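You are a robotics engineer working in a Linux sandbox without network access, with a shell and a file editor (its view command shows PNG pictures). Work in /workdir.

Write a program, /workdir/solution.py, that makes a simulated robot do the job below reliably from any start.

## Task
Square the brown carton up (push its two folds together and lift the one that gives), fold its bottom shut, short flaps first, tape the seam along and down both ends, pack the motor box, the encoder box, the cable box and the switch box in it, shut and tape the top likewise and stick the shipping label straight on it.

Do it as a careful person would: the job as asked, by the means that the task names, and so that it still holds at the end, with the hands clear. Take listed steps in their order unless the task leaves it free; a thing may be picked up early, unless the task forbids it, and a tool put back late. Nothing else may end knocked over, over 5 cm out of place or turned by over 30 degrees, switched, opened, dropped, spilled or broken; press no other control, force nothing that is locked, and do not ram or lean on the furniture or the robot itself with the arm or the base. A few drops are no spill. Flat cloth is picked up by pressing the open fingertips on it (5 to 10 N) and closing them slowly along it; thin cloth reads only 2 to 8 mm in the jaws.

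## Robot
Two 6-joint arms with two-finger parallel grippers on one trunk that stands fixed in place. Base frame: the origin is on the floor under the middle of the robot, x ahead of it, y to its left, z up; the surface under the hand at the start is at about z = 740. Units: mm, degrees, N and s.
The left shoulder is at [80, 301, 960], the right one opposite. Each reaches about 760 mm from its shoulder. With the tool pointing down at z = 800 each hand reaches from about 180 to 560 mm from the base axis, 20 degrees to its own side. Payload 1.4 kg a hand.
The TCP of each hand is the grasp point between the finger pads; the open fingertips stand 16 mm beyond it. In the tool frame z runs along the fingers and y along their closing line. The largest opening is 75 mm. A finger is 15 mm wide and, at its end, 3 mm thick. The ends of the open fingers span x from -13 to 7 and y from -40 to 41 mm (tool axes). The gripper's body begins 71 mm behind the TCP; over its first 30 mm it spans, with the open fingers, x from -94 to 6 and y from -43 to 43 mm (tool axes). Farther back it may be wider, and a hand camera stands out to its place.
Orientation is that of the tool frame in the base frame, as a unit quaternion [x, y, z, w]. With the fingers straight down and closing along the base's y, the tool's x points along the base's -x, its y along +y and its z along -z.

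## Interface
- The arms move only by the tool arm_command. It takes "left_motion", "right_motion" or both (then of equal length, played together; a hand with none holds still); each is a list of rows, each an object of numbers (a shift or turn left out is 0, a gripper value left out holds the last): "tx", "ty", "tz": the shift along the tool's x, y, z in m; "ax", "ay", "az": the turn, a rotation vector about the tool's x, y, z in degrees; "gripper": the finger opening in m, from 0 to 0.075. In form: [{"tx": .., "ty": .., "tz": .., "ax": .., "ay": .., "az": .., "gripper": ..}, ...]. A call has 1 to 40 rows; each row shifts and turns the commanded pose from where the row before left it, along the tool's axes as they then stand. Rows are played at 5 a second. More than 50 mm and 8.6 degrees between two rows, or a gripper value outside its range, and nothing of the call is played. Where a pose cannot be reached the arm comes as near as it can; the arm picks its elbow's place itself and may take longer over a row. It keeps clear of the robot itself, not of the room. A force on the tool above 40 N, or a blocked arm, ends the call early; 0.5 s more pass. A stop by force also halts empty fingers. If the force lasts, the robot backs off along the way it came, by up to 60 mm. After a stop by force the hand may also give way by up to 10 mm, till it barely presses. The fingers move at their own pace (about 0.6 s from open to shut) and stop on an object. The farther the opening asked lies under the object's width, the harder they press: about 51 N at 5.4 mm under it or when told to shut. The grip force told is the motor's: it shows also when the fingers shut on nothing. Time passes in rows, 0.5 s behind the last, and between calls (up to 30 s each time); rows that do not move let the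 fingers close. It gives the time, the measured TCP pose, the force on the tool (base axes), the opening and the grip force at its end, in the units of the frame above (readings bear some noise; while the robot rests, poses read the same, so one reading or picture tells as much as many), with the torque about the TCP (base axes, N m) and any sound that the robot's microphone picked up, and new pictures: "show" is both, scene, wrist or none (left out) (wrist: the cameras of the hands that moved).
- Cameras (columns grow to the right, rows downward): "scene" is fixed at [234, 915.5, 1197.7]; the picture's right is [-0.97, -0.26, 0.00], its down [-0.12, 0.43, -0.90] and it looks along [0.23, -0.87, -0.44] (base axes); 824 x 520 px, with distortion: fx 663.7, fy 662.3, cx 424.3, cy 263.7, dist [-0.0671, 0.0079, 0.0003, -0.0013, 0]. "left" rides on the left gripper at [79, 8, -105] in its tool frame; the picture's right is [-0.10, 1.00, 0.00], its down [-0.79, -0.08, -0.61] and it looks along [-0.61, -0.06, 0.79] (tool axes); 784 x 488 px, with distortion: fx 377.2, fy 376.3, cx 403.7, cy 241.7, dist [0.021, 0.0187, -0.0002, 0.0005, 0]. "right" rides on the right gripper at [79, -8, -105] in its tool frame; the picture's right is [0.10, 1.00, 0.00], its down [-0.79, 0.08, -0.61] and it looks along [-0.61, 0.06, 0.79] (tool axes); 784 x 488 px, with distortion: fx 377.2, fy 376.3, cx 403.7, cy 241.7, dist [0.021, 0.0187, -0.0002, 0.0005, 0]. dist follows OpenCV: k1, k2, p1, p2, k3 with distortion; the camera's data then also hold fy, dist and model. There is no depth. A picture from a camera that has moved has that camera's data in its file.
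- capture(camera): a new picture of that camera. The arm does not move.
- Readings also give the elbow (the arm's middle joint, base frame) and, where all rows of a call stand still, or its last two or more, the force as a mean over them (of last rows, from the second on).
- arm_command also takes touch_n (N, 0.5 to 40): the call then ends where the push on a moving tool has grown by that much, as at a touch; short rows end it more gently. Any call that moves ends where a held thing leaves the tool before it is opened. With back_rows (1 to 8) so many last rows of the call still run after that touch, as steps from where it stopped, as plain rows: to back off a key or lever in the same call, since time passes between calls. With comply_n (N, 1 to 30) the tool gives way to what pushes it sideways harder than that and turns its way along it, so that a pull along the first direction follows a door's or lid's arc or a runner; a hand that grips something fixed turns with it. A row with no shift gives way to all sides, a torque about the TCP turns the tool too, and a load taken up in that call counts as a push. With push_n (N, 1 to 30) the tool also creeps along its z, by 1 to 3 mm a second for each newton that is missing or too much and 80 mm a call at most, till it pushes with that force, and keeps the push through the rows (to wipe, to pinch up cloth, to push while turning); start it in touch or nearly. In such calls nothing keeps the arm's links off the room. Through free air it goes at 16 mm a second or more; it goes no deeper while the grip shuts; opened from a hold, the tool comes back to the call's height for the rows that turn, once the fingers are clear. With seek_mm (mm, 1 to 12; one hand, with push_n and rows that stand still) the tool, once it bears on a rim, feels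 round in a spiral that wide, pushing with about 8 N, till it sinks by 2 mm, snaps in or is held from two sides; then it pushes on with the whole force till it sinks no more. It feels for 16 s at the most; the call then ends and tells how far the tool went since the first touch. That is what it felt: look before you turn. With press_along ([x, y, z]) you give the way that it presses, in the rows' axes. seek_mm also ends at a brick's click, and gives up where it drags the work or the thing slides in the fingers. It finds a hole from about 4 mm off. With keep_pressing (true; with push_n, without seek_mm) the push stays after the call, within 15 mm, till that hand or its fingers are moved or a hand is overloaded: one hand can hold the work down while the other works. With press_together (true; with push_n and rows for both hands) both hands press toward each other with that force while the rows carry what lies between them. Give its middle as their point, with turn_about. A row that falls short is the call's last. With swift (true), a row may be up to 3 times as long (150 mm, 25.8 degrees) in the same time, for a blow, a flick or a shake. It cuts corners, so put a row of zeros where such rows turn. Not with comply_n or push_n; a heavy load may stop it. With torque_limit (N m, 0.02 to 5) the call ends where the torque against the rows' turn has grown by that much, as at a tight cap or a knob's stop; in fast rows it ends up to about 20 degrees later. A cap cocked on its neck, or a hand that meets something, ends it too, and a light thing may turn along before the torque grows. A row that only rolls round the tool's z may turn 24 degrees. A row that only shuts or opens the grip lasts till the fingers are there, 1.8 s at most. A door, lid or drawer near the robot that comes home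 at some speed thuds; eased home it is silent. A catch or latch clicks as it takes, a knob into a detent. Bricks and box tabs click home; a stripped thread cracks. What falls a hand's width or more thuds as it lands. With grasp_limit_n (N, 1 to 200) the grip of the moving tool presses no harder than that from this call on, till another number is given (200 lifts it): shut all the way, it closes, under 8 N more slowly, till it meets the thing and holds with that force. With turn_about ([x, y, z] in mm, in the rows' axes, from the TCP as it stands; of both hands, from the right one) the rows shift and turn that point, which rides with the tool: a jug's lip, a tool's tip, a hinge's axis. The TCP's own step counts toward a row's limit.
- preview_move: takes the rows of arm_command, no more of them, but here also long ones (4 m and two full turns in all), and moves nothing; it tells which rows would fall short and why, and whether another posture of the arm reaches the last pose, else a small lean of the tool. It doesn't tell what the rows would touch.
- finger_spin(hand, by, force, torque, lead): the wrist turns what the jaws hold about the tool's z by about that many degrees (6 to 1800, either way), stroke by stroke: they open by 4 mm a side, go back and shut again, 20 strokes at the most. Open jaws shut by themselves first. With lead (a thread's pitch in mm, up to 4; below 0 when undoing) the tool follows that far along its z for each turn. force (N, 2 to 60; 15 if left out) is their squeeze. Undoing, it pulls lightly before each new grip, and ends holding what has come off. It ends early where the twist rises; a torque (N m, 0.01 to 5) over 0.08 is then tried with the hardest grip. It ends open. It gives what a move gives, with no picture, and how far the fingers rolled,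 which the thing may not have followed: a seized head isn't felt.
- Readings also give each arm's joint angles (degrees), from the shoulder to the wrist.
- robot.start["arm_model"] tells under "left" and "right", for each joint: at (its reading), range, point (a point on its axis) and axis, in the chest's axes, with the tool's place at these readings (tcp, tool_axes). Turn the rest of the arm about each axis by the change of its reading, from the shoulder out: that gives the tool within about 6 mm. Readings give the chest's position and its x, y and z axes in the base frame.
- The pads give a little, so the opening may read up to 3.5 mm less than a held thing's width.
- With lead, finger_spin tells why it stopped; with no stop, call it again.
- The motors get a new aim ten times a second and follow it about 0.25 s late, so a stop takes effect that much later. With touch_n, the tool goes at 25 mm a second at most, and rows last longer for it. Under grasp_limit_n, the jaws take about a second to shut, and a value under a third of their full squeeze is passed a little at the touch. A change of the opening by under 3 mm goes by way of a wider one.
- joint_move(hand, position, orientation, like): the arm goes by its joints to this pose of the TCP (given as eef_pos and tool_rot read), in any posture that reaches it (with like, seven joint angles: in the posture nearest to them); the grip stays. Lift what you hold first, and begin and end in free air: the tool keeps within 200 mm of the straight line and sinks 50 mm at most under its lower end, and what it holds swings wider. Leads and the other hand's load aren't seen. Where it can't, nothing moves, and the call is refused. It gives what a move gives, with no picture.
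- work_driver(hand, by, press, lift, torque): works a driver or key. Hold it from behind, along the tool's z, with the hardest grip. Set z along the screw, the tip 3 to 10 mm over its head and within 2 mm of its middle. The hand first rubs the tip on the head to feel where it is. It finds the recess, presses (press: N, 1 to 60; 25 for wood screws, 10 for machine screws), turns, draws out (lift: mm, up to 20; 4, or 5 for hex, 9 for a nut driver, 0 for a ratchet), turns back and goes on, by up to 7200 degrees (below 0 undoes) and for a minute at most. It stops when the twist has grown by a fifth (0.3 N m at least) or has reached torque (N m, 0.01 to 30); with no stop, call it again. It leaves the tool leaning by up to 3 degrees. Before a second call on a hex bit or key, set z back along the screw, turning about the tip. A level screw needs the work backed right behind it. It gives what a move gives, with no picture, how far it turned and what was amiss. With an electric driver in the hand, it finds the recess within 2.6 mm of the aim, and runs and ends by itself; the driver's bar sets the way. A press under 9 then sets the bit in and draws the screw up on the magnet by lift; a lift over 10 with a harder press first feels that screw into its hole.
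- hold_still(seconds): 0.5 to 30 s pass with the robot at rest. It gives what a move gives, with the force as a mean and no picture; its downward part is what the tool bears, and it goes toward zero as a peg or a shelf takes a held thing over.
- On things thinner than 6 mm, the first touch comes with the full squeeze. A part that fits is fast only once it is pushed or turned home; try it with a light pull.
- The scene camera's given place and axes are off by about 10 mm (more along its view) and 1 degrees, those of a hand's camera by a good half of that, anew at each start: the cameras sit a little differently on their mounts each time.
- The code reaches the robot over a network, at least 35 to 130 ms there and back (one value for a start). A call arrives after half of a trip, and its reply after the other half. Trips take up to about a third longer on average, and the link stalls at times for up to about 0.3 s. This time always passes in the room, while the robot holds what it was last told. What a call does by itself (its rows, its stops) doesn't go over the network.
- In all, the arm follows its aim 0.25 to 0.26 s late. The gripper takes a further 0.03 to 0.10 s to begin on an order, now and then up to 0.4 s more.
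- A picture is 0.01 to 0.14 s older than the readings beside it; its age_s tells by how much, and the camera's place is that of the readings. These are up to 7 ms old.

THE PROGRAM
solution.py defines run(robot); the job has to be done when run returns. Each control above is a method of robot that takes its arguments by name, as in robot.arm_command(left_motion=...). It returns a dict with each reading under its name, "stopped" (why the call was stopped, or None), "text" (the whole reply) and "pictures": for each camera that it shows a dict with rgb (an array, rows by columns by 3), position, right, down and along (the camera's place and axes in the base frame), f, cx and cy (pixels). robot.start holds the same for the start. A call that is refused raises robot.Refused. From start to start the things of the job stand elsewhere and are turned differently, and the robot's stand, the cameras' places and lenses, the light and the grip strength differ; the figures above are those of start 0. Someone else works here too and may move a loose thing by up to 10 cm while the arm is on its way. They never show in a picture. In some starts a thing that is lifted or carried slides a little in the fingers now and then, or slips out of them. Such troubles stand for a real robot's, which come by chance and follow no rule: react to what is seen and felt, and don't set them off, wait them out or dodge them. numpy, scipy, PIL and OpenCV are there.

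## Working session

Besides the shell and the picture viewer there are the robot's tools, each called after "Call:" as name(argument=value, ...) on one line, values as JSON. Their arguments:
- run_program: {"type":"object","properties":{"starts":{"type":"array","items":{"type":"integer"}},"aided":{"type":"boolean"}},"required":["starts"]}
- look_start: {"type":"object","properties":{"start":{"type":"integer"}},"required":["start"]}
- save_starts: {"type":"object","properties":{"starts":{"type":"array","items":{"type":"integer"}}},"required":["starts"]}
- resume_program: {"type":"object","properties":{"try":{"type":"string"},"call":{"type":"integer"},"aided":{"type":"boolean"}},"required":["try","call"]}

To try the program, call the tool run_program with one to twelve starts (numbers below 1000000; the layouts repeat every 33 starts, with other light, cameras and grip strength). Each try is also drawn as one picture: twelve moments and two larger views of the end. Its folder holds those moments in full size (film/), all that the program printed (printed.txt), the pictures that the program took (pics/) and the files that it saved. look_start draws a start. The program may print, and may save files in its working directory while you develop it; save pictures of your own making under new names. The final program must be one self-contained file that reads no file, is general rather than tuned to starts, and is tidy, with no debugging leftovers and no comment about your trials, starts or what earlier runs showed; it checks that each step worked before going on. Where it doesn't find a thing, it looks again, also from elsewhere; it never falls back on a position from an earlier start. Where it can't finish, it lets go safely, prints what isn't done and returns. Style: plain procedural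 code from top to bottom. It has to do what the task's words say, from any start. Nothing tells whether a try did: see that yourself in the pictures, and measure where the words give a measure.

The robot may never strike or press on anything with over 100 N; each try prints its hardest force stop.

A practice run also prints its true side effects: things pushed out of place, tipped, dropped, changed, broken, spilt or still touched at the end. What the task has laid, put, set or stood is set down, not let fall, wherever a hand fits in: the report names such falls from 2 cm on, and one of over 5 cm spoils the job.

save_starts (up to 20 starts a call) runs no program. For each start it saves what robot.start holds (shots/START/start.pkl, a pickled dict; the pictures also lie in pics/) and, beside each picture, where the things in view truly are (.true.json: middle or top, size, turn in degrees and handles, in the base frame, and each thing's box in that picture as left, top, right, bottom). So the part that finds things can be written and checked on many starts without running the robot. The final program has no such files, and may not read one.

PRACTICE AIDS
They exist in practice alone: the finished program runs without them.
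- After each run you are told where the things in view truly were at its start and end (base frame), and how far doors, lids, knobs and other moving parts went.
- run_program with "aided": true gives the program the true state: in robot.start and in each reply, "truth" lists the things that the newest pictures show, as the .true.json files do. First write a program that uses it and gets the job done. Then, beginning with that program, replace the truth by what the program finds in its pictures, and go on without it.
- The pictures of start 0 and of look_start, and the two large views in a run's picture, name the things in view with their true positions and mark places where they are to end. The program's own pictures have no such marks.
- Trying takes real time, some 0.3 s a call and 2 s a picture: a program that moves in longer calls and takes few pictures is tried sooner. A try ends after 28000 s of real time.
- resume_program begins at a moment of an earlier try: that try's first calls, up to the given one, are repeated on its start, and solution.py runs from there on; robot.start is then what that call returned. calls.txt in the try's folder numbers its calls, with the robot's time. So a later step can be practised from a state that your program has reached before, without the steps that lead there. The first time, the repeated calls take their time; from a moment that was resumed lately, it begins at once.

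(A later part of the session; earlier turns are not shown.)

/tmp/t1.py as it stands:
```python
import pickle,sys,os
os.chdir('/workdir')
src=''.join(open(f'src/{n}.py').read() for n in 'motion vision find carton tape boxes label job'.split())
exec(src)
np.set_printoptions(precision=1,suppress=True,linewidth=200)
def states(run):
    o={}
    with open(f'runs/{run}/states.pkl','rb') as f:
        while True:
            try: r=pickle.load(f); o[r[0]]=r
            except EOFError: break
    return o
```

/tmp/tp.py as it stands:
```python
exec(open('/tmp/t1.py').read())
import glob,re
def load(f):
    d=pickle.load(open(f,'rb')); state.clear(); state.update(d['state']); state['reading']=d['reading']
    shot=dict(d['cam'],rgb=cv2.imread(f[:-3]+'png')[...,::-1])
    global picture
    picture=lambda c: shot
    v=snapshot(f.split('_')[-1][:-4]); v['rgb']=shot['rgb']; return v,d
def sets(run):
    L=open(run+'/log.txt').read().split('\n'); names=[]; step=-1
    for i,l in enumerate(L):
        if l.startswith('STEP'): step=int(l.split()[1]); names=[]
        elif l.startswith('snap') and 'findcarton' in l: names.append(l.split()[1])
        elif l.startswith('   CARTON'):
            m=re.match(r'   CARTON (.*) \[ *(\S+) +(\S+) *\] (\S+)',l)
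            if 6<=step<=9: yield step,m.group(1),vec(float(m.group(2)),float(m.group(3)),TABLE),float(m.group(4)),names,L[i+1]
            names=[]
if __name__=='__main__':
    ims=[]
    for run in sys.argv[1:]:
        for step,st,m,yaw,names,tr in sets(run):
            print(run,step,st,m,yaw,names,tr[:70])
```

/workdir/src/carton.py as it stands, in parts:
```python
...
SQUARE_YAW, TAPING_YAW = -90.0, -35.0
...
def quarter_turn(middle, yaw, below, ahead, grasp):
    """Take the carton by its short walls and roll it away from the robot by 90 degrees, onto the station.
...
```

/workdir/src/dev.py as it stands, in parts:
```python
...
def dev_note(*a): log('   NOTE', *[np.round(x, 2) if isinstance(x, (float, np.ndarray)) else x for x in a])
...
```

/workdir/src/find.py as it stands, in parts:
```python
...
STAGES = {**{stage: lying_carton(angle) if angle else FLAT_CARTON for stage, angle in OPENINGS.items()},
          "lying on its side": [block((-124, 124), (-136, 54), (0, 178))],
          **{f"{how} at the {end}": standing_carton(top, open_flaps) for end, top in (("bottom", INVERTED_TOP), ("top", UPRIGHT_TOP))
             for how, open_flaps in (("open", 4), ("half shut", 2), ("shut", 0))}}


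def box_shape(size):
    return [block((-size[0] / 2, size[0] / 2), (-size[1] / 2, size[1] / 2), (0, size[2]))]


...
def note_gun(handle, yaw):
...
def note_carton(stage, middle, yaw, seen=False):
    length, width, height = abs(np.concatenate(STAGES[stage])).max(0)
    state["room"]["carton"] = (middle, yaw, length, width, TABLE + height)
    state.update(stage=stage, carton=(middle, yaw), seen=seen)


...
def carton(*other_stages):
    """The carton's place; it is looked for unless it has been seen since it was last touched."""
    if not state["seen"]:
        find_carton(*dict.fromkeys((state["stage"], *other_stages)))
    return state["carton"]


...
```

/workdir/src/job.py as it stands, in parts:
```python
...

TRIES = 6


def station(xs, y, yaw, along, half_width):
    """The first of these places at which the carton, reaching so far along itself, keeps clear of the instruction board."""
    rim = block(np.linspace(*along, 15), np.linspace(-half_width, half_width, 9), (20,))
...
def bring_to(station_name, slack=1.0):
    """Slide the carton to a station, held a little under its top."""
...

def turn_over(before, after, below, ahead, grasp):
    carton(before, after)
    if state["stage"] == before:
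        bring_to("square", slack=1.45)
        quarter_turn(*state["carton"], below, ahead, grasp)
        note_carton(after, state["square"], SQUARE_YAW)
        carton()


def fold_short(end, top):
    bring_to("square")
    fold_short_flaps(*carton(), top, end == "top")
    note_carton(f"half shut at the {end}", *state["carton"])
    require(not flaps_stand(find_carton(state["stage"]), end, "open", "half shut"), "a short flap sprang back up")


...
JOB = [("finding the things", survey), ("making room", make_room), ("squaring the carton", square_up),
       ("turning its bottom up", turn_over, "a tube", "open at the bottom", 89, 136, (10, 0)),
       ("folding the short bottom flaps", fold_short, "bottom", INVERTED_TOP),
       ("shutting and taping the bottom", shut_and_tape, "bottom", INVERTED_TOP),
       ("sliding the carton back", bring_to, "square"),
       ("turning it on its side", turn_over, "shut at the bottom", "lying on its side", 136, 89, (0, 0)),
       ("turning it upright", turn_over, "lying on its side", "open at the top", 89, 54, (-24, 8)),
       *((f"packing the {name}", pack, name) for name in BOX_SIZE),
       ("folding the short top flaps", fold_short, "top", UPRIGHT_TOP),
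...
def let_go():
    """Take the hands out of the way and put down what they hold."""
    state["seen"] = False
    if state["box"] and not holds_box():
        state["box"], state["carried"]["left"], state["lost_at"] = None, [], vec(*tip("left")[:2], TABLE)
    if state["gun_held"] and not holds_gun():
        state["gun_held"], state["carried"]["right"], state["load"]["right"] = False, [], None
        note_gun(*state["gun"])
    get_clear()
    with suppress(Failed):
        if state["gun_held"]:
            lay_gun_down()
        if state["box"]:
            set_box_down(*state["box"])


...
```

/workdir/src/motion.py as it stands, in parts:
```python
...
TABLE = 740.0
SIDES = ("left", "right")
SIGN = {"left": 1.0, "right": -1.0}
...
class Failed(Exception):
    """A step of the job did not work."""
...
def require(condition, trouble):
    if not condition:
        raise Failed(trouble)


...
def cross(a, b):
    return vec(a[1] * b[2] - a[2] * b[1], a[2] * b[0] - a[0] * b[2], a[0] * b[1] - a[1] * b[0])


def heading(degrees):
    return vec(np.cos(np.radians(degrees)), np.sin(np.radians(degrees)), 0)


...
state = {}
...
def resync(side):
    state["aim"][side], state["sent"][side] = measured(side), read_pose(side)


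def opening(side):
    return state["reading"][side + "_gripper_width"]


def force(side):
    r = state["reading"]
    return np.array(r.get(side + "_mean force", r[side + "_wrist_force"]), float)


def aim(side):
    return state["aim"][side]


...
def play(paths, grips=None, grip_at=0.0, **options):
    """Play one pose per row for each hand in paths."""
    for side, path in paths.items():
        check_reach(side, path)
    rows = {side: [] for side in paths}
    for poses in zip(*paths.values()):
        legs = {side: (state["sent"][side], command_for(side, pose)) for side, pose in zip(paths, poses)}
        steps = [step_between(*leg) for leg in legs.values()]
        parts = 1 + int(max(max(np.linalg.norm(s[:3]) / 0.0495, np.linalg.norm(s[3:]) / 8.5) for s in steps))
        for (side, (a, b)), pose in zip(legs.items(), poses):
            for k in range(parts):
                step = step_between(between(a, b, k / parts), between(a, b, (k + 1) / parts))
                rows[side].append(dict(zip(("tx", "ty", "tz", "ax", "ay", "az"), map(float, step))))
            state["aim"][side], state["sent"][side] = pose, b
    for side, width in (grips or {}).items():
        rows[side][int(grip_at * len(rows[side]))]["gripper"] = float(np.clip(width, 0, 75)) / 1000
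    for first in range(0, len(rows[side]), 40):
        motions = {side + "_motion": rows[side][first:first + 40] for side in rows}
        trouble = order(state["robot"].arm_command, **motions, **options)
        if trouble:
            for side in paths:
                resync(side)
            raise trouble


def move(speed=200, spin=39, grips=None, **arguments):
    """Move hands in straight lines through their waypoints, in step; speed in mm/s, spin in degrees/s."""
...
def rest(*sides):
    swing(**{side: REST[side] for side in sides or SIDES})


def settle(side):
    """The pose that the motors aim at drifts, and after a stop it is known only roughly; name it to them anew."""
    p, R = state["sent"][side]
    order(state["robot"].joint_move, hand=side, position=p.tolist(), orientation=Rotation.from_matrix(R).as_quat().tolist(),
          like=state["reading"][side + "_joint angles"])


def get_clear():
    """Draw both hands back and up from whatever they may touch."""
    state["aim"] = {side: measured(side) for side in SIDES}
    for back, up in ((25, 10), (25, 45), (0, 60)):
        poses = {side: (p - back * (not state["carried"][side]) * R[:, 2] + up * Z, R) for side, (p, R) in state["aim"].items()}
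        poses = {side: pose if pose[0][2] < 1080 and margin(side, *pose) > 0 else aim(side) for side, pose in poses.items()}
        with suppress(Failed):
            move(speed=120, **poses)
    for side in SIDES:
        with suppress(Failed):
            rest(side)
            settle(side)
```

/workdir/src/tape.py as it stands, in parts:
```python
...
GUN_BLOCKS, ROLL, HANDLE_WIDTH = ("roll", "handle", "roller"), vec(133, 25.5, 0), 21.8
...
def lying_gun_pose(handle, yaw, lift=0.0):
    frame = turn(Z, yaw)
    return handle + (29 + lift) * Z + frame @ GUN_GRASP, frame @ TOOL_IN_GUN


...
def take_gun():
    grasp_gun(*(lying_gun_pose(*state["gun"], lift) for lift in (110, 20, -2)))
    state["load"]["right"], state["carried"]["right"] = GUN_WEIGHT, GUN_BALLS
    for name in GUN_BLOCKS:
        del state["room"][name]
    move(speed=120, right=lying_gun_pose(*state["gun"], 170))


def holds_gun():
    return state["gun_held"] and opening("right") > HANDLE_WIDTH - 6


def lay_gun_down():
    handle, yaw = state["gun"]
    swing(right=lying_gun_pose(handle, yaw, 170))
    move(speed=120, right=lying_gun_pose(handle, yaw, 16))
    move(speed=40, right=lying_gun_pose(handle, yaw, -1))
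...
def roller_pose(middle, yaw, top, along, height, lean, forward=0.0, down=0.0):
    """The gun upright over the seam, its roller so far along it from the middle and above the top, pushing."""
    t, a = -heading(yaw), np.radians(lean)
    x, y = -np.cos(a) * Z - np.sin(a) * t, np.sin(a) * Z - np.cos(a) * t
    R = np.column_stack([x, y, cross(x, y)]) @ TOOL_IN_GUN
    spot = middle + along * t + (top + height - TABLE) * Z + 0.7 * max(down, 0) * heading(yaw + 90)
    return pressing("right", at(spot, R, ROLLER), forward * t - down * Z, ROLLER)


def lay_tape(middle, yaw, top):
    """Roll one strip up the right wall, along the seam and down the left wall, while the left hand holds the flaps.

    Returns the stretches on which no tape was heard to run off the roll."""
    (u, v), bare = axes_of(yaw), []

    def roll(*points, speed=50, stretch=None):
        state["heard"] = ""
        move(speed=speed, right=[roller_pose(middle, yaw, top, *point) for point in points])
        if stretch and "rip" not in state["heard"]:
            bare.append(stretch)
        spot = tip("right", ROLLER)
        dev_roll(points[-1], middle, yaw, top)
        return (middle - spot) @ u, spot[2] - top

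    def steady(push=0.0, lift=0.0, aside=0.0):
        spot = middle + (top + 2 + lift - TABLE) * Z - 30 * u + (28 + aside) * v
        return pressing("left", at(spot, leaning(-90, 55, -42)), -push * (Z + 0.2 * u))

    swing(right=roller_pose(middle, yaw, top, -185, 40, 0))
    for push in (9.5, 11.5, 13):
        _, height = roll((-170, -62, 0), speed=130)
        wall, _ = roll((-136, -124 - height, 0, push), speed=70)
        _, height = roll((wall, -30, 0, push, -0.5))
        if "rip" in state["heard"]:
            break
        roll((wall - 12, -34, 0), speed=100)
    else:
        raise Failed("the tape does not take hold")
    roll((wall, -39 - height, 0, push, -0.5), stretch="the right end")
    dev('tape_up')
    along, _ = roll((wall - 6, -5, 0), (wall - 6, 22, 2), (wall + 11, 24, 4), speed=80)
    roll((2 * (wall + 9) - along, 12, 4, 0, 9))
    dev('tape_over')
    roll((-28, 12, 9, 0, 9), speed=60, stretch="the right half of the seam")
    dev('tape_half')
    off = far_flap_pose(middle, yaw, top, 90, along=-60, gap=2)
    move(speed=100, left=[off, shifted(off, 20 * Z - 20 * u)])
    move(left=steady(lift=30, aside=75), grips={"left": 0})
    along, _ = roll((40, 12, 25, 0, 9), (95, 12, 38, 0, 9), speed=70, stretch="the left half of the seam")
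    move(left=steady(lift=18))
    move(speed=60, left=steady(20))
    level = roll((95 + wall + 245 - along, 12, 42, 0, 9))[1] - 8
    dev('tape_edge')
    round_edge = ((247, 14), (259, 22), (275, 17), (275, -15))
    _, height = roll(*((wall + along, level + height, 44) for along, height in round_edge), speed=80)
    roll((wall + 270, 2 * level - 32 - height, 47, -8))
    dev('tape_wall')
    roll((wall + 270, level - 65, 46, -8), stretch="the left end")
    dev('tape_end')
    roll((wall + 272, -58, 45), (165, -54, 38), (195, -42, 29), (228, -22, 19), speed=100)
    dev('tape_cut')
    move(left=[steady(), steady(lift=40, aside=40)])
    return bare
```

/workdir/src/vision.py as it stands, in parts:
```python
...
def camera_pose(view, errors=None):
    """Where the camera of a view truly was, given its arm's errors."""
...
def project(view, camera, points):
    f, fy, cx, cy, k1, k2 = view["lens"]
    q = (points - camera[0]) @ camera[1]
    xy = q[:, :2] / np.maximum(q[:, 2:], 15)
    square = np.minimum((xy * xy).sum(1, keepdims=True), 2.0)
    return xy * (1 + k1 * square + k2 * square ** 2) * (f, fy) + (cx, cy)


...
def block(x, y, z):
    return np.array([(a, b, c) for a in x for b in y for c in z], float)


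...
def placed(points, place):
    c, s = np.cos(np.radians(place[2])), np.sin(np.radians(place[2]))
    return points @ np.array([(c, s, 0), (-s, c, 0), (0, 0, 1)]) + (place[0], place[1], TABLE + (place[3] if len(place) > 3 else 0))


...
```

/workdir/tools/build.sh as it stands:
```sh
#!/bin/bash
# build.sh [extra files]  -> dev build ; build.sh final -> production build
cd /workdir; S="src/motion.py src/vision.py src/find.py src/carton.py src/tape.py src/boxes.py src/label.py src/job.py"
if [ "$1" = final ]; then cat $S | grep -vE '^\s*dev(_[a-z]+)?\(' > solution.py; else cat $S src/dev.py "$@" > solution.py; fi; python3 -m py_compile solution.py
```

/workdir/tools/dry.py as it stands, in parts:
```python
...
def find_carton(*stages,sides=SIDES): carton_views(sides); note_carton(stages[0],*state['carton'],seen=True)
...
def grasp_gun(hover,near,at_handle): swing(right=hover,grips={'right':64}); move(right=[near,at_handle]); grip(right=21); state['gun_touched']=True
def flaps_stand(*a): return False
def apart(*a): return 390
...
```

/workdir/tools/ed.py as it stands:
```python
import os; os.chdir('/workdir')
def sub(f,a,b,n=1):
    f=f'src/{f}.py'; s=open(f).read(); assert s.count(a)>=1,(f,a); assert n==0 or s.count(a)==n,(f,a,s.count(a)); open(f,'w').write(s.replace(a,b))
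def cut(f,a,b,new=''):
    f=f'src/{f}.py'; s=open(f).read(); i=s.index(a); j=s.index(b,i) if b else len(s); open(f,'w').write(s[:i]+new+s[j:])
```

```bash
cd /workdir && cp -r src /tmp/src107 && cat > /tmp/fix.py <<'E'
exec(open('/workdir/tools/ed.py').read())
# 4: stops
sub('motion','''            for side in paths:
                resync(side)
            raise trouble''','''            for side in paths if isinstance(trouble, OutOfReach) else SIDES:
                resync(side)
            raise trouble''')
# 3: no rest with the gun
sub('motion','''        with suppress(Failed):
            rest(side)
            settle(side)''','''        with suppress(Failed):
            if side == "left" or not state["gun_held"]:
                rest(side)
            settle(side)''')
sub('job','''    if state["gun_held"] and not holds_gun():
        state["gun_held"], state["carried"]["right"], state["load"]["right"] = False, [], None
        note_gun(*state["gun"])
    get_clear()
    with suppress(Failed):
        if state["gun_held"]:
            lay_gun_down()
''','''    holds_gun()
    get_clear()
    with suppress(Failed):
        if holds_gun():
            lay_gun_down()
''')
sub('tape','''    move(speed=120, right=lying_gun_pose(*state["gun"], 170))


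def holds_gun():
    return state["gun_held"] and opening("right") > HANDLE_WIDTH - 6
''','''    move(speed=120, right=lying_gun_pose(*state["gun"], 170))
    require(holds_gun(), "the tape gun slipped out of the fingers")


def holds_gun():
    """Whether the gun is still in the hand; if it has slipped out, that is noted."""
    if state["gun_held"] and opening("right") < HANDLE_WIDTH - 6:
        state["gun_held"], state["carried"]["right"], state["load"]["right"] = False, [], None
        note_gun(*state["gun"])
    return state["gun_held"]
''')
# 1, 2: tape
sub('tape','''    """The gun upright over the seam, its roller so far along it from the middle and above the top, pushing."""''',
'''    """The gun upright over the seam, its roller so far along it from the middle and above the top, pushing.

    A push also drives the roller toward the robot, which is made up for."""''')
sub('tape','''    spot = middle + along * t + (top + height - TABLE) * Z + 0.7 * max(down, 0) * heading(yaw + 90)
''','''    drift = max(0.3 * forward, -0.8 * forward) + 0.7 * max(down, 0)
    spot = middle + along * t + (top + height - TABLE) * Z + drift * heading(yaw + 90)
''')
sub('tape','''    Returns the stretches on which no tape was heard to run off the roll."""''',
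'''    The tape takes hold only near the seam, so if the gun sits askew in the fingers, the roller tries to either side.
    Returns the stretches on which no tape was heard to run off the roll."""''')
sub('tape','''roller_pose(middle, yaw, top, *point) for point in points''','''roller_pose(middle + askew * v, yaw, top, *point) for point in points''')
sub('tape','''    for push in (9.5, 11.5, 13):
        _, height = roll((-170, -62, 0), speed=130)
        wall, _ = roll((-136, -124 - height, 0, push), speed=70)
        _, height = roll((wall, -30, 0, push, -0.5))
''','''    for askew in (0, -19, 17, -36):
        _, height = roll((-170, -62, 0), speed=130)
        wall, _ = roll((-136, -124 - height, 0, 7), speed=70)
        _, height = roll((wall, -30, 0, 7, -0.5))
''')
sub('tape','''    roll((wall, -39 - height, 0, push, -0.5), stretch''','''    roll((wall, -39 - height, 0, 7, -0.5), stretch''')
sub('tape','''    along, _ = roll((wall - 6, -5, 0), (wall - 6, 22, 2), (wall + 11, 24, 4), speed=80)
    roll((2 * (wall + 9) - along, 12, 4, 0, 9))''','''    along, _ = roll((wall - 4, -5, 0), (wall - 4, 22, 2), (wall + 13, 24, 4), speed=80)
    roll((2 * (wall + 12) - along, 12, 4, 0, 9))''')
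sub('tape','''    along, _ = roll((40, 12, 25, 0, 9), (95, 12, 38, 0, 9), speed=70, stretch="the left half of the seam")
''','''    along, height = roll((40, 12, 25, 0, 9), (95, 12, 38, 0, 9), speed=70, stretch="the left half of the seam")
    level = height - 8
''')
sub('tape','''    level = roll((95 + wall + 245 - along, 12, 42, 0, 9))[1] - 8
''','''    roll((95 + wall + 245 - along, 12, 42, 0, 9))
''')
sub('tape','''((247, 14), (259, 22), (275, 17), (275, -15))''','''((248, 14), (261, 22), (279, 17), (279, -15))''')
sub('tape','''    roll((wall + 270, 2 * level - 32 - height, 47, -8))''','''    roll((wall + 272, 2 * level - 32 - height, 47, -8))''')
sub('tape','''    roll((wall + 270, level - 65, 46, -8), stretch''','''    roll((wall + 272, level - 65, 46, -8), stretch''')
sub('tape','''roll((wall + 272, -58, 45)''','''roll((wall + 274, -58, 45)''')
# 5: which way the bottom faces
sub('find','''          "lying on its side": [block((-124, 124), (-136, 54), (0, 178))],
''','''          "lying on its side": [block((-124, 124), (-136, 54), (0, 178))],
          "lying the other way": [block((-124, 124), (-54, 136), (0, 178))],
''')
sub('find','''

def box_shape(size):''','''BOTTOM_FACES = {"shut at the bottom": Z, "lying on its side": Y, "open at the top": -Z, "lying the other way": -Y}


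def box_shape(size):''')
sub('find','''def flaps_stand(''','''def find_rolled_carton():
    """Look at the carton whose bottom is taped; its outline is alike every way up, but the tape's ends on the short walls tell."""
    views = find_carton(*dict.fromkeys((state["stage"], *BOTTOM_FACES)))
    (middle, yaw), centre = state["carton"], STAGES[state["stage"]][0].mean(0)

    def warmth(view, way):
        patch = centre - SIGN[view["side"]] * 124 * X + [a * way + b * cross(X, way) for a in range(54, 79, 4) for b in range(-12, 13, 4)]
        pixels = project(view, camera_pose(view), placed(patch, (*middle[:2], yaw))).astype(np.float32)[None]
        return np.median(cv2.remap(view["warmth"].astype(np.float32), pixels, None, cv2.INTER_NEAREST, borderMode=cv2.BORDER_REPLICATE))

    warmths = {stage: np.mean([warmth(view, way) for view in views[:2]]) for stage, way in BOTTOM_FACES.items()}
    stage = max(warmths, key=warmths.get)
    dev_note('taped end', stage, *warmths.values())
    if warmths[stage] > warmths[state["stage"]] + 0.25:
        find_carton(stage)


def flaps_stand(''')
cut('job','def turn_over(','def fold_short(','''def turn_over():
    after, *how = TURNS[state["stage"]]
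    bring_to("square", slack=1.45)
    quarter_turn(*state["carton"], *how)
    note_carton(after, state["square"], SQUARE_YAW)


def turn_bottom_up():
    carton("a tube", "open at the bottom")
    if state["stage"] == "a tube":
        turn_over()
        carton()


def turn_upright():
    for _ in range(7):
        find_rolled_carton()
        if state["stage"] == "open at the top":
            return
        turn_over()
    raise Failed("the carton does not stay upright")


''')
sub('job','''TRIES = 6
''','''TRIES = 6
# What a quarter turn makes of each stage, and what quarter_turn has to know of it.
TURNS = {"a tube": ("open at the bottom", 89, 136, (10, 0)), "lying the other way": ("shut at the bottom", 89, 136, (10, 0)),
         "shut at the bottom": ("lying on its side", 136, 89, (0, 0)), "lying on its side": ("open at the top", 89, 54, (-24, 8))}
''')
sub('job','''       ("turning its bottom up", turn_over, "a tube", "open at the bottom", 89, 136, (10, 0)),
''','''       ("turning its bottom up", turn_bottom_up),
''')
sub('job','''       ("sliding the carton back", bring_to, "square"),
       ("turning it on its side", turn_over, "shut at the bottom", "lying on its side", 136, 89, (0, 0)),
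       ("turning it upright", turn_over, "lying on its side", "open at the top", 89, 54, (-24, 8)),
''','''       ("sliding the carton back", bring_to, "square"), ("turning it upright", turn_upright),
''')
E
python3 /tmp/fix.py && sed -n '/^def lay_tape/,$p' src/tape.py && git -C /workdir status >/dev/null 2>&1; grep -n "STEP\|TROUBLE" runs/107_start{47,33}/log.txt | cut -c1-200; cat exp/q1.py exp/q2.py
```

```text
def lay_tape(middle, yaw, top):
    """Roll one strip up the right wall, along the seam and down the left wall, while the left hand holds the flaps.

    The tape takes hold only near the seam, so if the gun sits askew in the fingers, the roller tries to either side.
    Returns the stretches on which no tape was heard to run off the roll."""
    (u, v), bare = axes_of(yaw), []

    def roll(*points, speed=50, stretch=None):
        state["heard"] = ""
        move(speed=speed, right=[roller_pose(middle + askew * v, yaw, top, *point) for point in points])
        if stretch and "rip" not in state["heard"]:
            bare.append(stretch)
        spot = tip("right", ROLLER)
        dev_roll(points[-1], middle, yaw, top)
        return (middle - spot) @ u, spot[2] - top

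    def steady(push=0.0, lift=0.0, aside=0.0):
        spot = middle + (top + 2 + lift - TABLE) * Z - 30 * u + (28 + aside) * v
        return pressing("left", at(spot, leaning(-90, 55, -42)), -push * (Z + 0.2 * u))

    swing(right=roller_pose(middle, yaw, top, -185, 40, 0))
    for askew in (0, -19, 17, -36):
        _, height = roll((-170, -62, 0), speed=130)
        wall, _ = roll((-136, -124 - height, 0, 7), speed=70)
        _, height = roll((wall, -30, 0, 7, -0.5))
        if "rip" in state["heard"]:
            break
        roll((wall - 12, -34, 0), speed=100)
    else:
        raise Failed("the tape does not take hold")
    roll((wall, -39 - height, 0, 7, -0.5), stretch="the right end")
    dev('tape_up')
    along, _ = roll((wall - 4, -5, 0), (wall - 4, 22, 2), (wall + 13, 24, 4), speed=80)
    roll((2 * (wall + 12) - along, 12, 4, 0, 9))
    dev('tape_over')
    roll((-28, 12, 9, 0, 9), speed=60, stretch="the right half of the seam")
    dev('tape_half')
    off = far_flap_pose(middle, yaw, top, 90, along=-60, gap=2)
    move(speed=100, left=[off, shifted(off, 20 * Z - 20 * u)])
    move(left=steady(lift=30, aside=75), grips={"left": 0})
    along, height = roll((40, 12, 25, 0, 9), (95, 12, 38, 0, 9), speed=70, stretch="the left half of the seam")
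    level = height - 8
    move(left=steady(lift=18))
    move(speed=60, left=steady(20))
    roll((95 + wall + 245 - along, 12, 42, 0, 9))
    dev('tape_edge')
    round_edge = ((248, 14), (261, 22), (279, 17), (279, -15))
    _, height = roll(*((wall + along, level + height, 44) for along, height in round_edge), speed=80)
    roll((wall + 272, 2 * level - 32 - height, 47, -8))
    dev('tape_wall')
    roll((wall + 272, level - 65, 46, -8), stretch="the left end")
    dev('tape_end')
    roll((wall + 274, -58, 45), (165, -54, 38), (195, -42, 29), (228, -22, 19), speed=100)
    dev('tape_cut')
    move(left=[steady(), steady(lift=40, aside=40)])
    return bare
runs/107_start47/log.txt:1:STEP 0 finding the things | call 0 t=0.0 rt=0 cpu=0
runs/107_start47/log.txt:86:STEP 1 making room | call 63 t=69.0 rt=171 cpu=20
runs/107_start47/log.txt:141:STEP 2 squaring the carton | call 105 t=138.4 rt=280 cpu=24
runs/107_start47/log.txt:208:STEP 3 turning its bottom up | call 143 t=209.6 rt=400 cpu=28
runs/107_start47/log.txt:225:STEP 4 folding the short bottom flaps | call 154 t=241.3 rt=448 cpu=30
runs/107_start47/log.txt:241:STEP 5 shutting and taping the bottom | call 165 t=260.2 rt=480 cpu=31
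runs/107_start47/log.txt:286:   TROUBLE Failed('a move was stopped: stopped in row 1 (right hand): the held thing left the tool; the commanded pose is now the measured one') ['shut_and_tape:2042', 'la
runs/107_start47/log.txt:385:   TROUBLE Failed('a move was stopped: stopped in row 5 (right hand): the arm was blocked; the commanded pose is now the measured one') ['shut_and_tape:2042', 'lay_tape:15
runs/107_start47/log.txt:473:   TROUBLE Failed('a move was stopped: stopped in row 11 (right hand): the arm was blocked; the commanded pose is now the measured one') ['shut_and_tape:2042', 'lay_tape:1
runs/107_start47/log.txt:564:   TROUBLE Failed('a move was stopped: stopped in row 4 (right hand): the arm was blocked; the commanded pose is now the measured one') ['shut_and_tape:2042', 'lay_tape:15
runs/107_start47/log.txt:605:   TROUBLE Failed('the tape gun is nowhere to be seen') ['shut_and_tape:2036', 'make_gun_ready:1938', 'find_gun:1063', 'find:832']
runs/107_start47/log.txt:642:   TROUBLE Failed('the tape gun is nowhere to be seen') ['shut_and_tape:2036', 'make_gun_ready:1938', 'find_gun:1063', 'find:832']
runs/107_start33/log.txt:1:STEP 0 finding the things | call 0 t=0.0 rt=0 cpu=0
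runs/107_start33/log.txt:88:STEP 1 making room | call 63 t=65.0 rt=172 cpu=21
runs/107_start33/log.txt:111:STEP 2 squaring the carton | call 81 t=100.0 rt=221 cpu=23
runs/107_start33/log.txt:177:STEP 3 turning its bottom up | call 119 t=166.4 rt=336 cpu=27
runs/107_start33/log.txt:194:STEP 4 folding the short bottom flaps | call 130 t=196.4 rt=380 cpu=28
runs/107_start33/log.txt:210:STEP 5 shutting and taping the bottom | call 141 t=214.5 rt=411 cpu=29
runs/107_start33/log.txt:288:   TROUBLE Failed('no tape went on the left end') ['shut_and_tape:2043', 'require:27']
runs/107_start33/log.txt:366:   TROUBLE Failed('the tape does not take hold') ['shut_and_tape:2042', 'lay_tape:1557']
runs/107_start33/log.txt:408:   TROUBLE Failed('the tape gun is nowhere to be seen') ['shut_and_tape:2036', 'make_gun_ready:1938', 'find_gun:1063', 'find:832']
runs/107_start33/log.txt:443:   TROUBLE Failed('the tape gun is nowhere to be seen') ['shut_and_tape:2036', 'make_gun_ready:1938', 'find_gun:1063', 'find:832']
runs/107_start33/log.txt:478:   TROUBLE Failed('the tape gun is nowhere to be seen') ['shut_and_tape:2036', 'make_gun_ready:1938', 'find_gun:1063', 'find:832']
runs/107_start33/log.txt:513:   TROUBLE Failed('the tape gun is nowhere to be seen') ['shut_and_tape:2036', 'make_gun_ready:1938', 'find_gun:1063', 'find:832']
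SHOW = ('trouble', 'far80', 'tape_wall', 'label_free')
SHOW = ('trouble', 'held', 'turned', 'down'); STOP_AFTER = 4
```

```bash
cd /workdir && cat > tools/names.py <<'E'
import ast,builtins,sys,symtable,collections
src=open('/workdir/solution.py').read(); top=symtable.symtable(src,'s','exec')
defined={s.get_name() for s in top.get_symbols() if s.is_assigned() or s.is_imported() or s.is_namespace()}
used=collections.Counter(n.id for n in ast.walk(ast.parse(src)) if isinstance(n,ast.Name) and isinstance(n.ctx,ast.Load))
def walk(t):
    for s in t.get_symbols():
        if s.is_global() and s.is_referenced() and s.get_name() not in defined and not hasattr(builtins,s.get_name()): print('UNDEFINED',s.get_name(),t.get_name())
        if t.get_type()=='function' and s.is_local() and not s.is_referenced() and s.get_name() not in ('_','.0'):
            def free(c): return any(x.get_name()==s.get_name() and x.is_free() for x in c.get_symbols()) or any(free(k) for k in c.get_children())
            if not any(free(c) for c in t.get_children()): print('unused local',s.get_name(),t.get_name(),t.get_lineno())
    for c in t.get_children(): walk(c)
walk(top); print('unused globals',[n for n in defined if not used[n]])
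E
tools/build.sh final && python3 tools/names.py; cat > /tmp/tp3.py <<'E'
exec(open('/tmp/tp.py').read().split("if __name__")[0])
def dev_note(*a): print(*a)
for run in sys.argv[1:]:
    for step,st,m,yaw,names,tr in list(sets(run))[:4]:
        V=[load(f'{run}/{n}.pkl')[0] for n in names[:2]]
        note_carton(st,m,yaw)
        def find_carton(*s): print('   find',s); return V
        find_rolled_carton()
E
python3 /tmp/tp3.py runs/107_start56; cat tools/dryall.sh
```

```text
unused local local give 150
unused local first play 247
unused local k move 272
unused local a move 272
unused local b move 272
unused local rows grip 287
unused local ignore room_gaps 355
unused local joints gaps_along 367
unused local widths gaps_along 367
unused local starts swing 410
unused local back get_clear 440
unused local up get_clear 440
unused local light lambda 459
unused local light lambda 460
unused local light lambda 461
unused local light lambda 462
unused local light lambda 463
unused local light lambda 464
unused local light lambda 465
unused local r lambda 467
unused local b lambda 467
unused local least outlines 563
unused local y block 602
unused local z block 602
unused local x disc 606
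unused local y disc 606
unused local radius disc 606
unused local heights disc 606
unused local colour search 625
unused local size search 625
unused local place search 625
unused local x lambda 689
unused local shape refine 714
unused local colour refine 714
unused local x lambda 717
unused local shape coverage 748
unused local place coverage 748
unused local colour coverage 748
unused local but coverage 748
unused local yaws starts_at 776
unused local local starts_at 776
unused local middle around 785
unused local yaw around 785
unused local turns around 785
unused local distance view_pose 798
unused local azimuth view_pose 798
unused local elevation view_pose 798
unused local roll view_pose 798
unused local errors unpack 878
unused local azimuth carton_views 1016
unused local distance carton_views 1016
unused local elevation carton_views 1016
unused local views find_rolled_carton 1047
unused local warmth find_rolled_carton 1047
unused local way find_rolled_carton 1047
unused local way warmth 1052
unused local tilt survey 1083
unused local q survey 1083
unused local spot reaching 1140
unused local R reaching 1140
unused local axis reaching 1140
unused local local reaching 1140
unused local t hands 1186
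unused local lift hands 1186
unused local push hands 1186
unused local pull hands 1186
unused local fold rising 1196
unused local yaw rising 1196
unused local most rising 1196
unused local torque rising 1196
unused local gap hold 1268
unused local push hold 1268
unused local pitch hold 1268
unused local gap hold 1294
unused local way hold 1294
unused local start gun_path 1423
unused local end gun_path 1423
unused local middle box_balls 1597
unused local yaw box_balls 1597
unused local length box_balls 1597
unused local width box_balls 1597
unused local height box_balls 1597
unused local azimuth can_grasp 1616
unused local p pick_box 1644
unused local R pick_box 1644
unused local name drag_poses 1682
unused local roll drag_poses 1682
unused local lift drag_poses 1682
unused local rear drag_poses 1682
unused local yaw lies_in_carton 1800
unused local skew poses 1841
unused local tilt poses 1841
unused local u press_label 1886
unused local v press_label 1886
unused local yaw plan_room 1913
unused globals ['run', 'force']
   find ('shut at the bottom', 'lying on its side', 'open at the top', 'lying the other way')
taped end shut at the bottom 1.5703125 0.7807617 0.78393555 0.7775879
   find ('lying on its side', 'shut at the bottom', 'open at the top', 'lying the other way')
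taped end open at the top 0.8137207 0.74243164 1.2495117 0.78222656
   find ('open at the top',)
   find ('lying on its side', 'shut at the bottom', 'open at the top', 'lying the other way')
taped end open at the top 0.7849121 0.7609863 1.3041992 0.7553711
   find ('open at the top',)
   find ('open at the top', 'shut at the bottom', 'lying on its side', 'lying the other way')
taped end lying the other way 0.7819824 0.78222656 0.7578125 1.4833984
   find ('lying the other way',)
cd /workdir; (timeout 550 python3 tools/dry.py $(seq 0 2 32) > /tmp/d0.txt 2>&1 &) ; timeout 550 python3 tools/dry.py $(seq 1 2 31) > /tmp/d1.txt 2>&1; while pgrep -f tools/dry.py >/dev/null; do sleep 1; done; cat /tmp/d0.txt /tmp/d1.txt | sort -n | sed 's/\.0 / /g; s/\. / /g; s/\.\]/]/g' | cut -c1-300
```

```bash
cd /workdir && grep -n "force(" src/*.py tools/dry.py | head; python3 - <<'E'
exec(open('/workdir/tools/ed.py').read())
cut('motion','def force(side):','def aim(side):')
E
sed -i 's/^        if t.get_type()==.function. and s.is_local.*/        if False:/' tools/names.py; cat tools/dry.py | head -70
```

```text
src/motion.py:190:def force(side):
"""dry run of the whole job with a fake robot and perfect perception: dry.py layout... """
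import sys,pickle,numpy as np,os,json,glob,time
os.chdir('/tmp')
src=''.join(l for f in 'motion vision find carton tape boxes label job'.split() for l in open(f'/workdir/src/{f}.py') if not __import__('re').match(r'\s*dev(_[a-z]+)?\(',l))
G=globals(); exec(src,G); np.set_printoptions(precision=0,suppress=True)
class Fake:
    Refused=KeyError
    def __init__(s):
        s.start=pickle.load(open('/workdir/shots/4/start.pkl','rb')); s.r=dict(s.start); s.t=0
        s.P={d:(np.array(s.r[d+'_eef_pos']),Rotation.from_quat(s.r[d+'_tool_rot']).as_matrix()) for d in SIDES}
    def out(s):
        for d in SIDES:
            p,R=s.P[d]; q=joints_for(d,p,R); sg=SIGN[d]
            s.r.update({d+'_eef_pos':list(p),d+'_tool_rot':list(Rotation.from_matrix(R).as_quat()),d+'_joint angles':[-sg*q[0],q[1],0,q[2],q[3],90+sg*q[4],-sg*q[5]]})
        s.r.update(time=round(s.t,1),stopped=None,text='',heard='rip'); return dict(s.r)
    def arm_command(s,**k):
        n=0
        for d in SIDES:
            for r in k.get(d+'_motion',[]):
                p,R=s.P[d]; t=np.array([r['tx'],r['ty'],r['tz']])*1000; a=np.array([r['ax'],r['ay'],r['az']])
                if np.linalg.norm(t)>50 or np.linalg.norm(a)>8.6: print('ROW TOO LONG',d,t,a,p)
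                s.P[d]=(p+R@t,R@from_rotvec(a))
                if 'gripper' in r: s.r[d+'_gripper_width']=r['gripper']*1000
            n=max(n,len(k.get(d+'_motion',[])))
        s.t+=n*0.2+0.6; return s.out()
    def joint_move(s,**k): return s.out()
    def hold_still(s,seconds): s.t+=seconds; return s.out()
_require=require
def require(c,t):
    if any(k in t for k in('reach','path','room')): _require(c,t)
def survey():
    S=pickle.load(open(f'/workdir/surveys/{L}.pkl','rb'))
    state.update({k:S[k] for k in('size','room','table','table_edge','gun','gun_at_first','label','carton','stage')},packed=[],seen=False)
    if os.environ.get('NOISE'):
        rng=np.random.default_rng(int(os.environ['NOISE'])*100+L); J=lambda m,y:(m+vec(*rng.normal(0,4,2),0),y+rng.normal(0,1.2))
        for n in BOX_SIZE: note_box(n,*J(*state['room'][n][:2]))
        note_gun(*J(*state['gun'])); note_label(*J(*state['label'])); note_carton('flat',*J(*state['carton'])); state['table_edge']+=rng.normal(4,3)
def snapshot(side): state['robot'].t+=0.1; PICS[0]+=1; return None
def find_carton(*stages,sides=SIDES): carton_views(sides); note_carton(stages[0],*state['carton'],seen=True)
def find(what,side,targets,distance,place_in):
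    t=targets[0]; look_from(**{side:view_pose(side,t,distance,bearing(t-SHOULDER[side]),62)})
    m,y=state['gun'] if what=='tape gun' else state['label'] if what=='label' else state['room'][what][:2]; return vec(*m[:2],y)
def locate(views,shape,colour,starts,*a): return np.mean(starts,0)
def coverage(v,shape,*a): return 0 if shape is LABEL_ON_FEEDER else 1
def require_still_there(*a): pass
def grasp_gun(hover,near,at_handle): swing(right=hover,grips={'right':64}); move(right=[near,at_handle]); grip(right=21); state['gun_touched']=True
def flaps_stand(*a): return False
def apart(*a): return 390
class Heard(str):
    def __contains__(s,x): return True
def holds_box(): return state['box'] is not None
_sb,_db,_sg,_play,_fp=set_box_down,drag_box,shift_gun,play,free_path
def set_box_down(n,m,*a): EV.append(f'{n[0]}>{m[:2]}'); _sb(n,m,*a)
def drag_box(n,g,*a): EV.append(f"{n[0]}~{g[:2]}r{a[0]}"); _db(n,g,*a)
def shift_gun(g,y): EV.append(f'G{g[:2]}{y:.0f}'); _sg(g,y)
def caller():
    fr=sys._getframe(2)
    while fr.f_code.co_name in('play','move','swing','grip','rest','look_from'): fr=fr.f_back
    return fr.f_code.co_name
def play(paths,*a,**k):
    for side,path in paths.items():
        m=min(margin(side,*p) for p in path)
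        if m<-1: LOW[caller()+side[0].upper()]=min(LOW.get(caller()+side[0].upper(),0),round(m))
    return _play(paths,*a,**k)
def free_path(ends,widths,moving):
    t=time.process_time(); j=_fp(ends,widths,moving); g=gaps_along(j,widths,moving); t=time.process_time()-t
    N=['arms']+[s[0]+':'+str(n) for s in moving for n in {**FIXTURES,**state['room']}]
    gm=np.where([n[2:]=='carton' for n in N],99,g.min(0))
    if gm.min()<3 or t>4: LOW['plan '+caller()]=f'{gm.min():.0f} {N[gm.argmin()]} {t:.0f}s'
    return j
```

```bash
cd /workdir && sed -i "s/^def flaps_stand(\*a): return False/def flaps_stand(*a): return False\ndef find_rolled_carton(): find_carton(state['stage'])/" tools/dry.py && timeout 200 python3 tools/dry.py 6 2>&1 | cut -c1-400; tools/build.sh exp/q1.py
```

```text
6 ok t=727 pics 66 cpu 14 420.0 430.0 G[ 505. -461.]54 m>[400. 350.] c~[447. 293.]r0 e~[560. 340.]r108 G[ 454. -347.]7 {}
```

Call:
run_program(starts=[72,73,76,78,79,82,84,87,88,90,93,47], aided=true)

```text
start 72: the program ran to its end; ended at 921 s after 491 calls; force stops 0; side effects: none; picture: runs/112_start72/film.png
truly, at the start (base frame, mm): brown carton middle [500.0, 53.0, 742.0], turned -94.0 degrees; motor box middle [495.0, 327.0, 760.0], turned -90.0 degrees; brown carton inside top [455.0, 57.0, 828.0], turned -94.0 degrees; encoder box middle [765.0, 400.0, 757.0], turned 33.0 degrees; cable box middle [651.0, 413.0, 754.0], turned -29.0 degrees; switch box middle [602.0, 273.0, 755.0], turned 14.0 degrees; shipping label middle [795.0, -330.0, 815.0], turned -52.0 degrees; brown carton back bottom flap middle [393.0, -109.0, 752.0], turned to 0.0 degrees (shut 90.0, open 0.0); brown carton right bottom flap middle [395.0, -144.0, 745.0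], turned to -0.0 degrees (shut 90.0, open 0.0); blue shorts middle [76.0, 643.0, 766.0], its own corners (two of the hem, then the upper outer ends) [[126.0, 628.0, 741.0], [44.0, 598.0, 741.0], [33.0, 655.0, 761.0], [41.0, 674.0, 741.0]], the middle of its top edge [-6.0, 623.0, 759.0], 28% lying open; tennis ball middle [494.0, 485.0, 777.0], turned -101.0 degrees; brown carton front bottom flap middle [406.0, 61.0, 742.0], turned to 0.0 degrees (shut 90.0, open 0.0); white dish middle [494.0, 485.0, 751.0], turned -101.0 degrees; brown carton back wall middle [487.0, -116.0, 752.0], turned to 178.0 degrees (shut 90.0, open 0.0); brown carton left bottom flap middle [413.0, 95.0, 749.0], turned to 0.0 degrees (shut 90.0, open 0.0); brown carton right wall middle [484.0, -151.0, 745.0], turned to 2.0 degrees (shut 90.0, open 0.0)
truly, at the end (base frame, mm): brown carton middle [509.0, 23.0, 792.0], turned -93.0 degrees; shipping label middle [381.0, 22.0, 845.0], turned -2.0 degrees; brown carton left top flap middle [427.0, 102.0, 839.0], turned to 90.6 degrees (shut 90.0, open 0.0); brown carton left wall middle [427.0, 145.0, 792.0], turned to 87.8 degrees (shut 90.0, open 0.0); brown carton right wall middle [416.0, -98.0, 792.0], turned to 87.8 degrees (shut 90.0, open 0.0); brown carton right top flap middle [417.0, -55.0, 839.0], turned to 89.9 degrees (shut 90.0, open 0.0); tennis ball middle [494.0, 485.0, 777.0], turned -101.0 degrees; brown carton back top flap middle [378.0, 22.0, 843.0], turned to 90.1 degrees (shut 90.0, open 0.0); red tape gun middle [548.0, -317.0, 769.0], turned 7.0 degrees; white dish middle [494.0, 485.0, 751.0], turned -101.0 degrees; brown carton back wall middle [335.0, 24.0, 792.0], turned to 92.2 degrees (shut 90.0, open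 0.0); brown carton left bottom flap middle [427.0, 102.0, 745.0], turned to 89.7 degrees (shut 90.0, open 0.0); brown carton front top flap middle [466.0, 25.0, 843.0], turned to 90.1 degrees (shut 90.0, open 0.0); brown carton back bottom flap middle [378.0, 22.0, 742.0], turned to 90.0 degrees (shut 90.0, open 0.0)
truly, parts that move: brown carton back bottom flap turns from 90 (shut) to 0 (open) degrees: 0 at the start, 0 to 90.4 on the way, 90 at the end; brown carton right bottom flap turns from 90 (shut) to 0 (open) degrees: -0 at the start, -0 to 155.3 on the way, 89.7 at the end; brown carton front bottom flap turns from 90 (shut) to 0 (open) degrees: 0 at the start, 0 to 90.4 on the way, 90 at the end; brown carton back wall turns from 90 (shut) to 0 (open) degrees: 178 at the start, 45 to 178 on the way, 92.2 at the end; brown carton left bottom flap turns from 90 (shut) to 0 (open) degrees: 0 at the start, 0 to 154.2 on the way, 89.7 at the end; brown carton right wall turns from 90 (shut) to 0 (open) degrees: 2 at the start, 2 to 135 on the way, 87.8 at the end; brown carton left wall turns from 90 (shut) to 0 (open) degrees: 2 at the start, 2 to 135 on the way, 87.8 at the end; brown carton right top flap turns from 90 (shut) to 0 (open) degrees: -0 at the start, -0 to 105.6 on the way, 89.9 at the end
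The carton is packed, taped and labelled.

start 73: the program ran to its end; ended at 897 s after 483 calls; force stops 0; side effects: none; picture: runs/112_start73/film.png
truly, at the start (base frame, mm): brown carton middle [303.0, 120.0, 742.0], turned -71.0 degrees; motor box middle [347.0, 329.0, 760.0], turned -115.0 degrees; brown carton inside top [261.0, 106.0, 828.0], turned -71.0 degrees; encoder box middle [543.0, 27.0, 757.0], turned 178.0 degrees; cable box middle [538.0, 203.0, 754.0], turned -13.0 degrees; switch box middle [523.0, 314.0, 755.0], turned -103.0 degrees; shipping label middle [580.0, -300.0, 815.0], turned -120.0 degrees; brown carton back bottom flap middle [268.0, -71.0, 752.0], turned to 0.0 degrees (shut 90.0, open 0.0); brown carton back wall middle [357.0, -41.0, 752.0], turned to 178.0 degrees (shut 90.0, open 0.0); brown carton front bottom flap middle [214.0, 90.0, 742.0], turned to 0.0 degrees (shut 90.0, open 0.0); brown carton left bottom flap middle [206.0, 125.0, 749.0], turned to 0.0 degrees (shut 90.0, open 0.0); brown carton back top flap middle [446.0, -11.0, 752.0], turned to 0.0 degrees (shut 90.0, open 0.0); brown carton left wall middle [292.0, 154.0, 749.0], turned to 2.0 degrees (shut 90.0, open 0.0); brown carton left top flap middle [377.0, 182.0, 749.0], turned to 0.0 degrees (shut 90.0, open 0.0); brown carton front top flap middle [392.0, 150.0, 742.0], turned to 0.0 degrees (shut 90.0, open 0.0); red tape gun middle [344.0, -356.0, 769.0], turned 10.0 degrees
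truly, at the end (base frame, mm): brown carton middle [493.0, 24.0, 792.0], turned -92.0 degrees; shipping label middle [358.0, 21.0, 845.0], turned -2.0 degrees; red tape gun middle [342.0, -357.0, 769.0], turned 10.0 degrees; brown carton left top flap middle [410.0, 103.0, 839.0], turned to 90.4 degrees (shut 90.0, open 0.0); brown carton left wall middle [410.0, 146.0, 792.0], turned to 87.9 degrees (shut 90.0, open 0.0); tennis ball middle [378.0, 534.0, 777.0], turned -56.0 degrees; brown carton right wall middle [401.0, -98.0, 792.0], turned to 87.9 degrees (shut 90.0, open 0.0); brown carton right top flap middle [401.0, -55.0, 839.0], turned to 89.9 degrees (shut 90.0, open 0.0); white dish middle [378.0, 534.0, 751.0], turned -56.0 degrees; brown carton back top flap middle [362.0, 23.0, 843.0], turned to 90.2 degrees (shut 90.0, open 0.0); brown carton left bottom flap middle [410.0, 103.0, 745.0], turned to 89.7 degrees (shut 90.0, open 0.0); brown carton back wall middle [319.0, 24.0, 792.0], turned to 92.1 degrees (shut 90.0, open 0.0); brown carton front top flap middle [449.0, 25.0, 843.0], turned to 90.1 degrees (shut 90.0, open 0.0); label feeder middle [603.0, -313.0, 777.0], turned -120.0 degrees; brown carton right bottom flap middle [401.0, -55.0, 745.0], turned to 89.7 degrees (shut 90.0, open 0.0)
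truly, parts that move: brown carton back bottom flap turns from 90 (shut) to 0 (open) degrees: 0 at the start, 0 to 90.3 on the way, 90 at the end; brown carton back wall turns from 90 (shut) to 0 (open) degrees: 178 at the start, 45 to 178 on the way, 92.1 at the end; brown carton front bottom flap turns from 90 (shut) to 0 (open) degrees: 0 at the start, -0.1 to 90.4 on the way, 90 at the end; brown carton left bottom flap turns from 90 (shut) to 0 (open) degrees: 0 at the start, 0 to 153.4 on the way, 89.7 at the end; brown carton back top flap turns from 90 (shut) to 0 (open) degrees: 0 at the start, -0.7 to 90.4 on the way, 90.2 at the end; brown carton left wall turns from 90 (shut) to 0 (open) degrees: 2 at the start, 2 to 135 on the way, 87.9 at the end; brown carton left top flap turns from 90 (shut) to 0 (open) degrees: 0 at the start, 0 to 152 on the way, 90.4 at the end; brown carton front top flap turns from 90 (shut) to 0 (open) degrees: 0 at the start, -1.5 to 90.3 on the way, 90.1 at the end
The carton is packed, taped and labelled.

start 76: the program ran to its end; ended at 892 s after 464 calls; force stops 0; side effects: none; picture: runs/112_start76/film.png
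truly, at the start (base frame, mm): brown carton middle [375.0, 144.0, 742.0], turned -92.0 degrees; motor box middle [336.0, 328.0, 760.0], turned -4.0 degrees; brown carton inside top [330.0, 145.0, 828.0], turned -92.0 degrees; encoder box middle [614.0, 541.0, 757.0], turned 35.0 degrees; cable box middle [475.0, 400.0, 754.0], turned 12.0 degrees; switch box middle [581.0, 364.0, 755.0], turned 157.0 degrees; shipping label middle [669.0, -229.0, 815.0], turned -118.0 degrees; brown carton back bottom flap middle [276.0, -24.0, 752.0], turned to 0.0 degrees (shut 90.0, open 0.0); brown carton right bottom flap middle [279.0, -59.0, 745.0], turned to -0.0 degrees (shut 90.0, open 0.0); brown carton back wall middle [370.0, -26.0, 752.0], turned to 178.0 degrees (shut 90.0, open 0.0); brown carton right wall middle [369.0, -62.0, 745.0], turned to 2.0 degrees (shut 90.0, open 0.0); tennis ball middle [438.0, 580.0, 777.0], turned -119.0 degrees; brown carton front bottom flap middle [281.0, 146.0, 742.0], turned to 0.0 degrees (shut 90.0, open 0.0); brown carton back top flap middle [464.0, -29.0, 752.0], turned to 0.0 degrees (shut 90.0, open 0.0); brown carton left bottom flap middle [286.0, 181.0, 749.0], turned to 0.0 degrees (shut 90.0, open 0.0); white dish middle [438.0, 580.0, 751.0], turned -119.0 degrees
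truly, at the end (base frame, mm): brown carton middle [493.0, 23.0, 792.0], turned -92.0 degrees; shipping label middle [358.0, 22.0, 845.0], turned -2.0 degrees; red tape gun middle [392.0, -257.0, 769.0], turned 14.0 degrees; brown carton left top flap middle [411.0, 102.0, 839.0], turned to 90.5 degrees (shut 90.0, open 0.0); brown carton left wall middle [410.0, 145.0, 792.0], turned to 87.8 degrees (shut 90.0, open 0.0); brown carton right wall middle [402.0, -99.0, 792.0], turned to 87.8 degrees (shut 90.0, open 0.0); brown carton right top flap middle [402.0, -56.0, 839.0], turned to 89.9 degrees (shut 90.0, open 0.0); brown carton back top flap middle [363.0, 21.0, 843.0], turned to 90.0 degrees (shut 90.0, open 0.0); brown carton left bottom flap middle [411.0, 102.0, 745.0], turned to 89.7 degrees (shut 90.0, open 0.0); tennis ball middle [438.0, 580.0, 777.0], turned -119.0 degrees; brown carton back wall middle [320.0, 23.0, 792.0], turned to 92.2 degrees (shut 90.0, open 0.0); brown carton front top flap middle [450.0, 25.0, 843.0], turned to 90.1 degrees (shut 90.0, open 0.0); white dish middle [438.0, 580.0, 751.0], turned -119.0 degrees; brown carton back bottom flap middle [363.0, 21.0, 742.0], turned to 90.0 degrees (shut 90.0, open 0.0)
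truly, parts that move: brown carton back bottom flap turns from 90 (shut) to 0 (open) degrees: 0 at the start, 0 to 90.4 on the way, 90 at the end; brown carton right bottom flap turns from 90 (shut) to 0 (open) degrees: -0 at the start, -0 to 155.2 on the way, 89.7 at the end; brown carton back wall turns from 90 (shut) to 0 (open) degrees: 178 at the start, 45 to 178 on the way, 92.2 at the end; brown carton right wall turns from 90 (shut) to 0 (open) degrees: 2 at the start, 2 to 135 on the way, 87.8 at the end; brown carton front bottom flap turns from 90 (shut) to 0 (open) degrees: 0 at the start, 0 to 90.4 on the way, 90 at the end; brown carton back top flap turns from 90 (shut) to 0 (open) degrees: 0 at the start, -1.4 to 90.4 on the way, 90 at the end; brown carton left bottom flap turns from 90 (shut) to 0 (open) degrees: 0 at the start, 0 to 156.3 on the way, 89.7 at the end; brown carton left wall turns from 90 (shut) to 0 (open) degrees: 2 at the start, 2 to 135 on the way, 87.8 at the end
The carton is packed, taped and labelled.

start 78: the program ran to its end; ended at 894 s after 491 calls; force stops 0; side effects: none; picture: runs/112_start78/film.png
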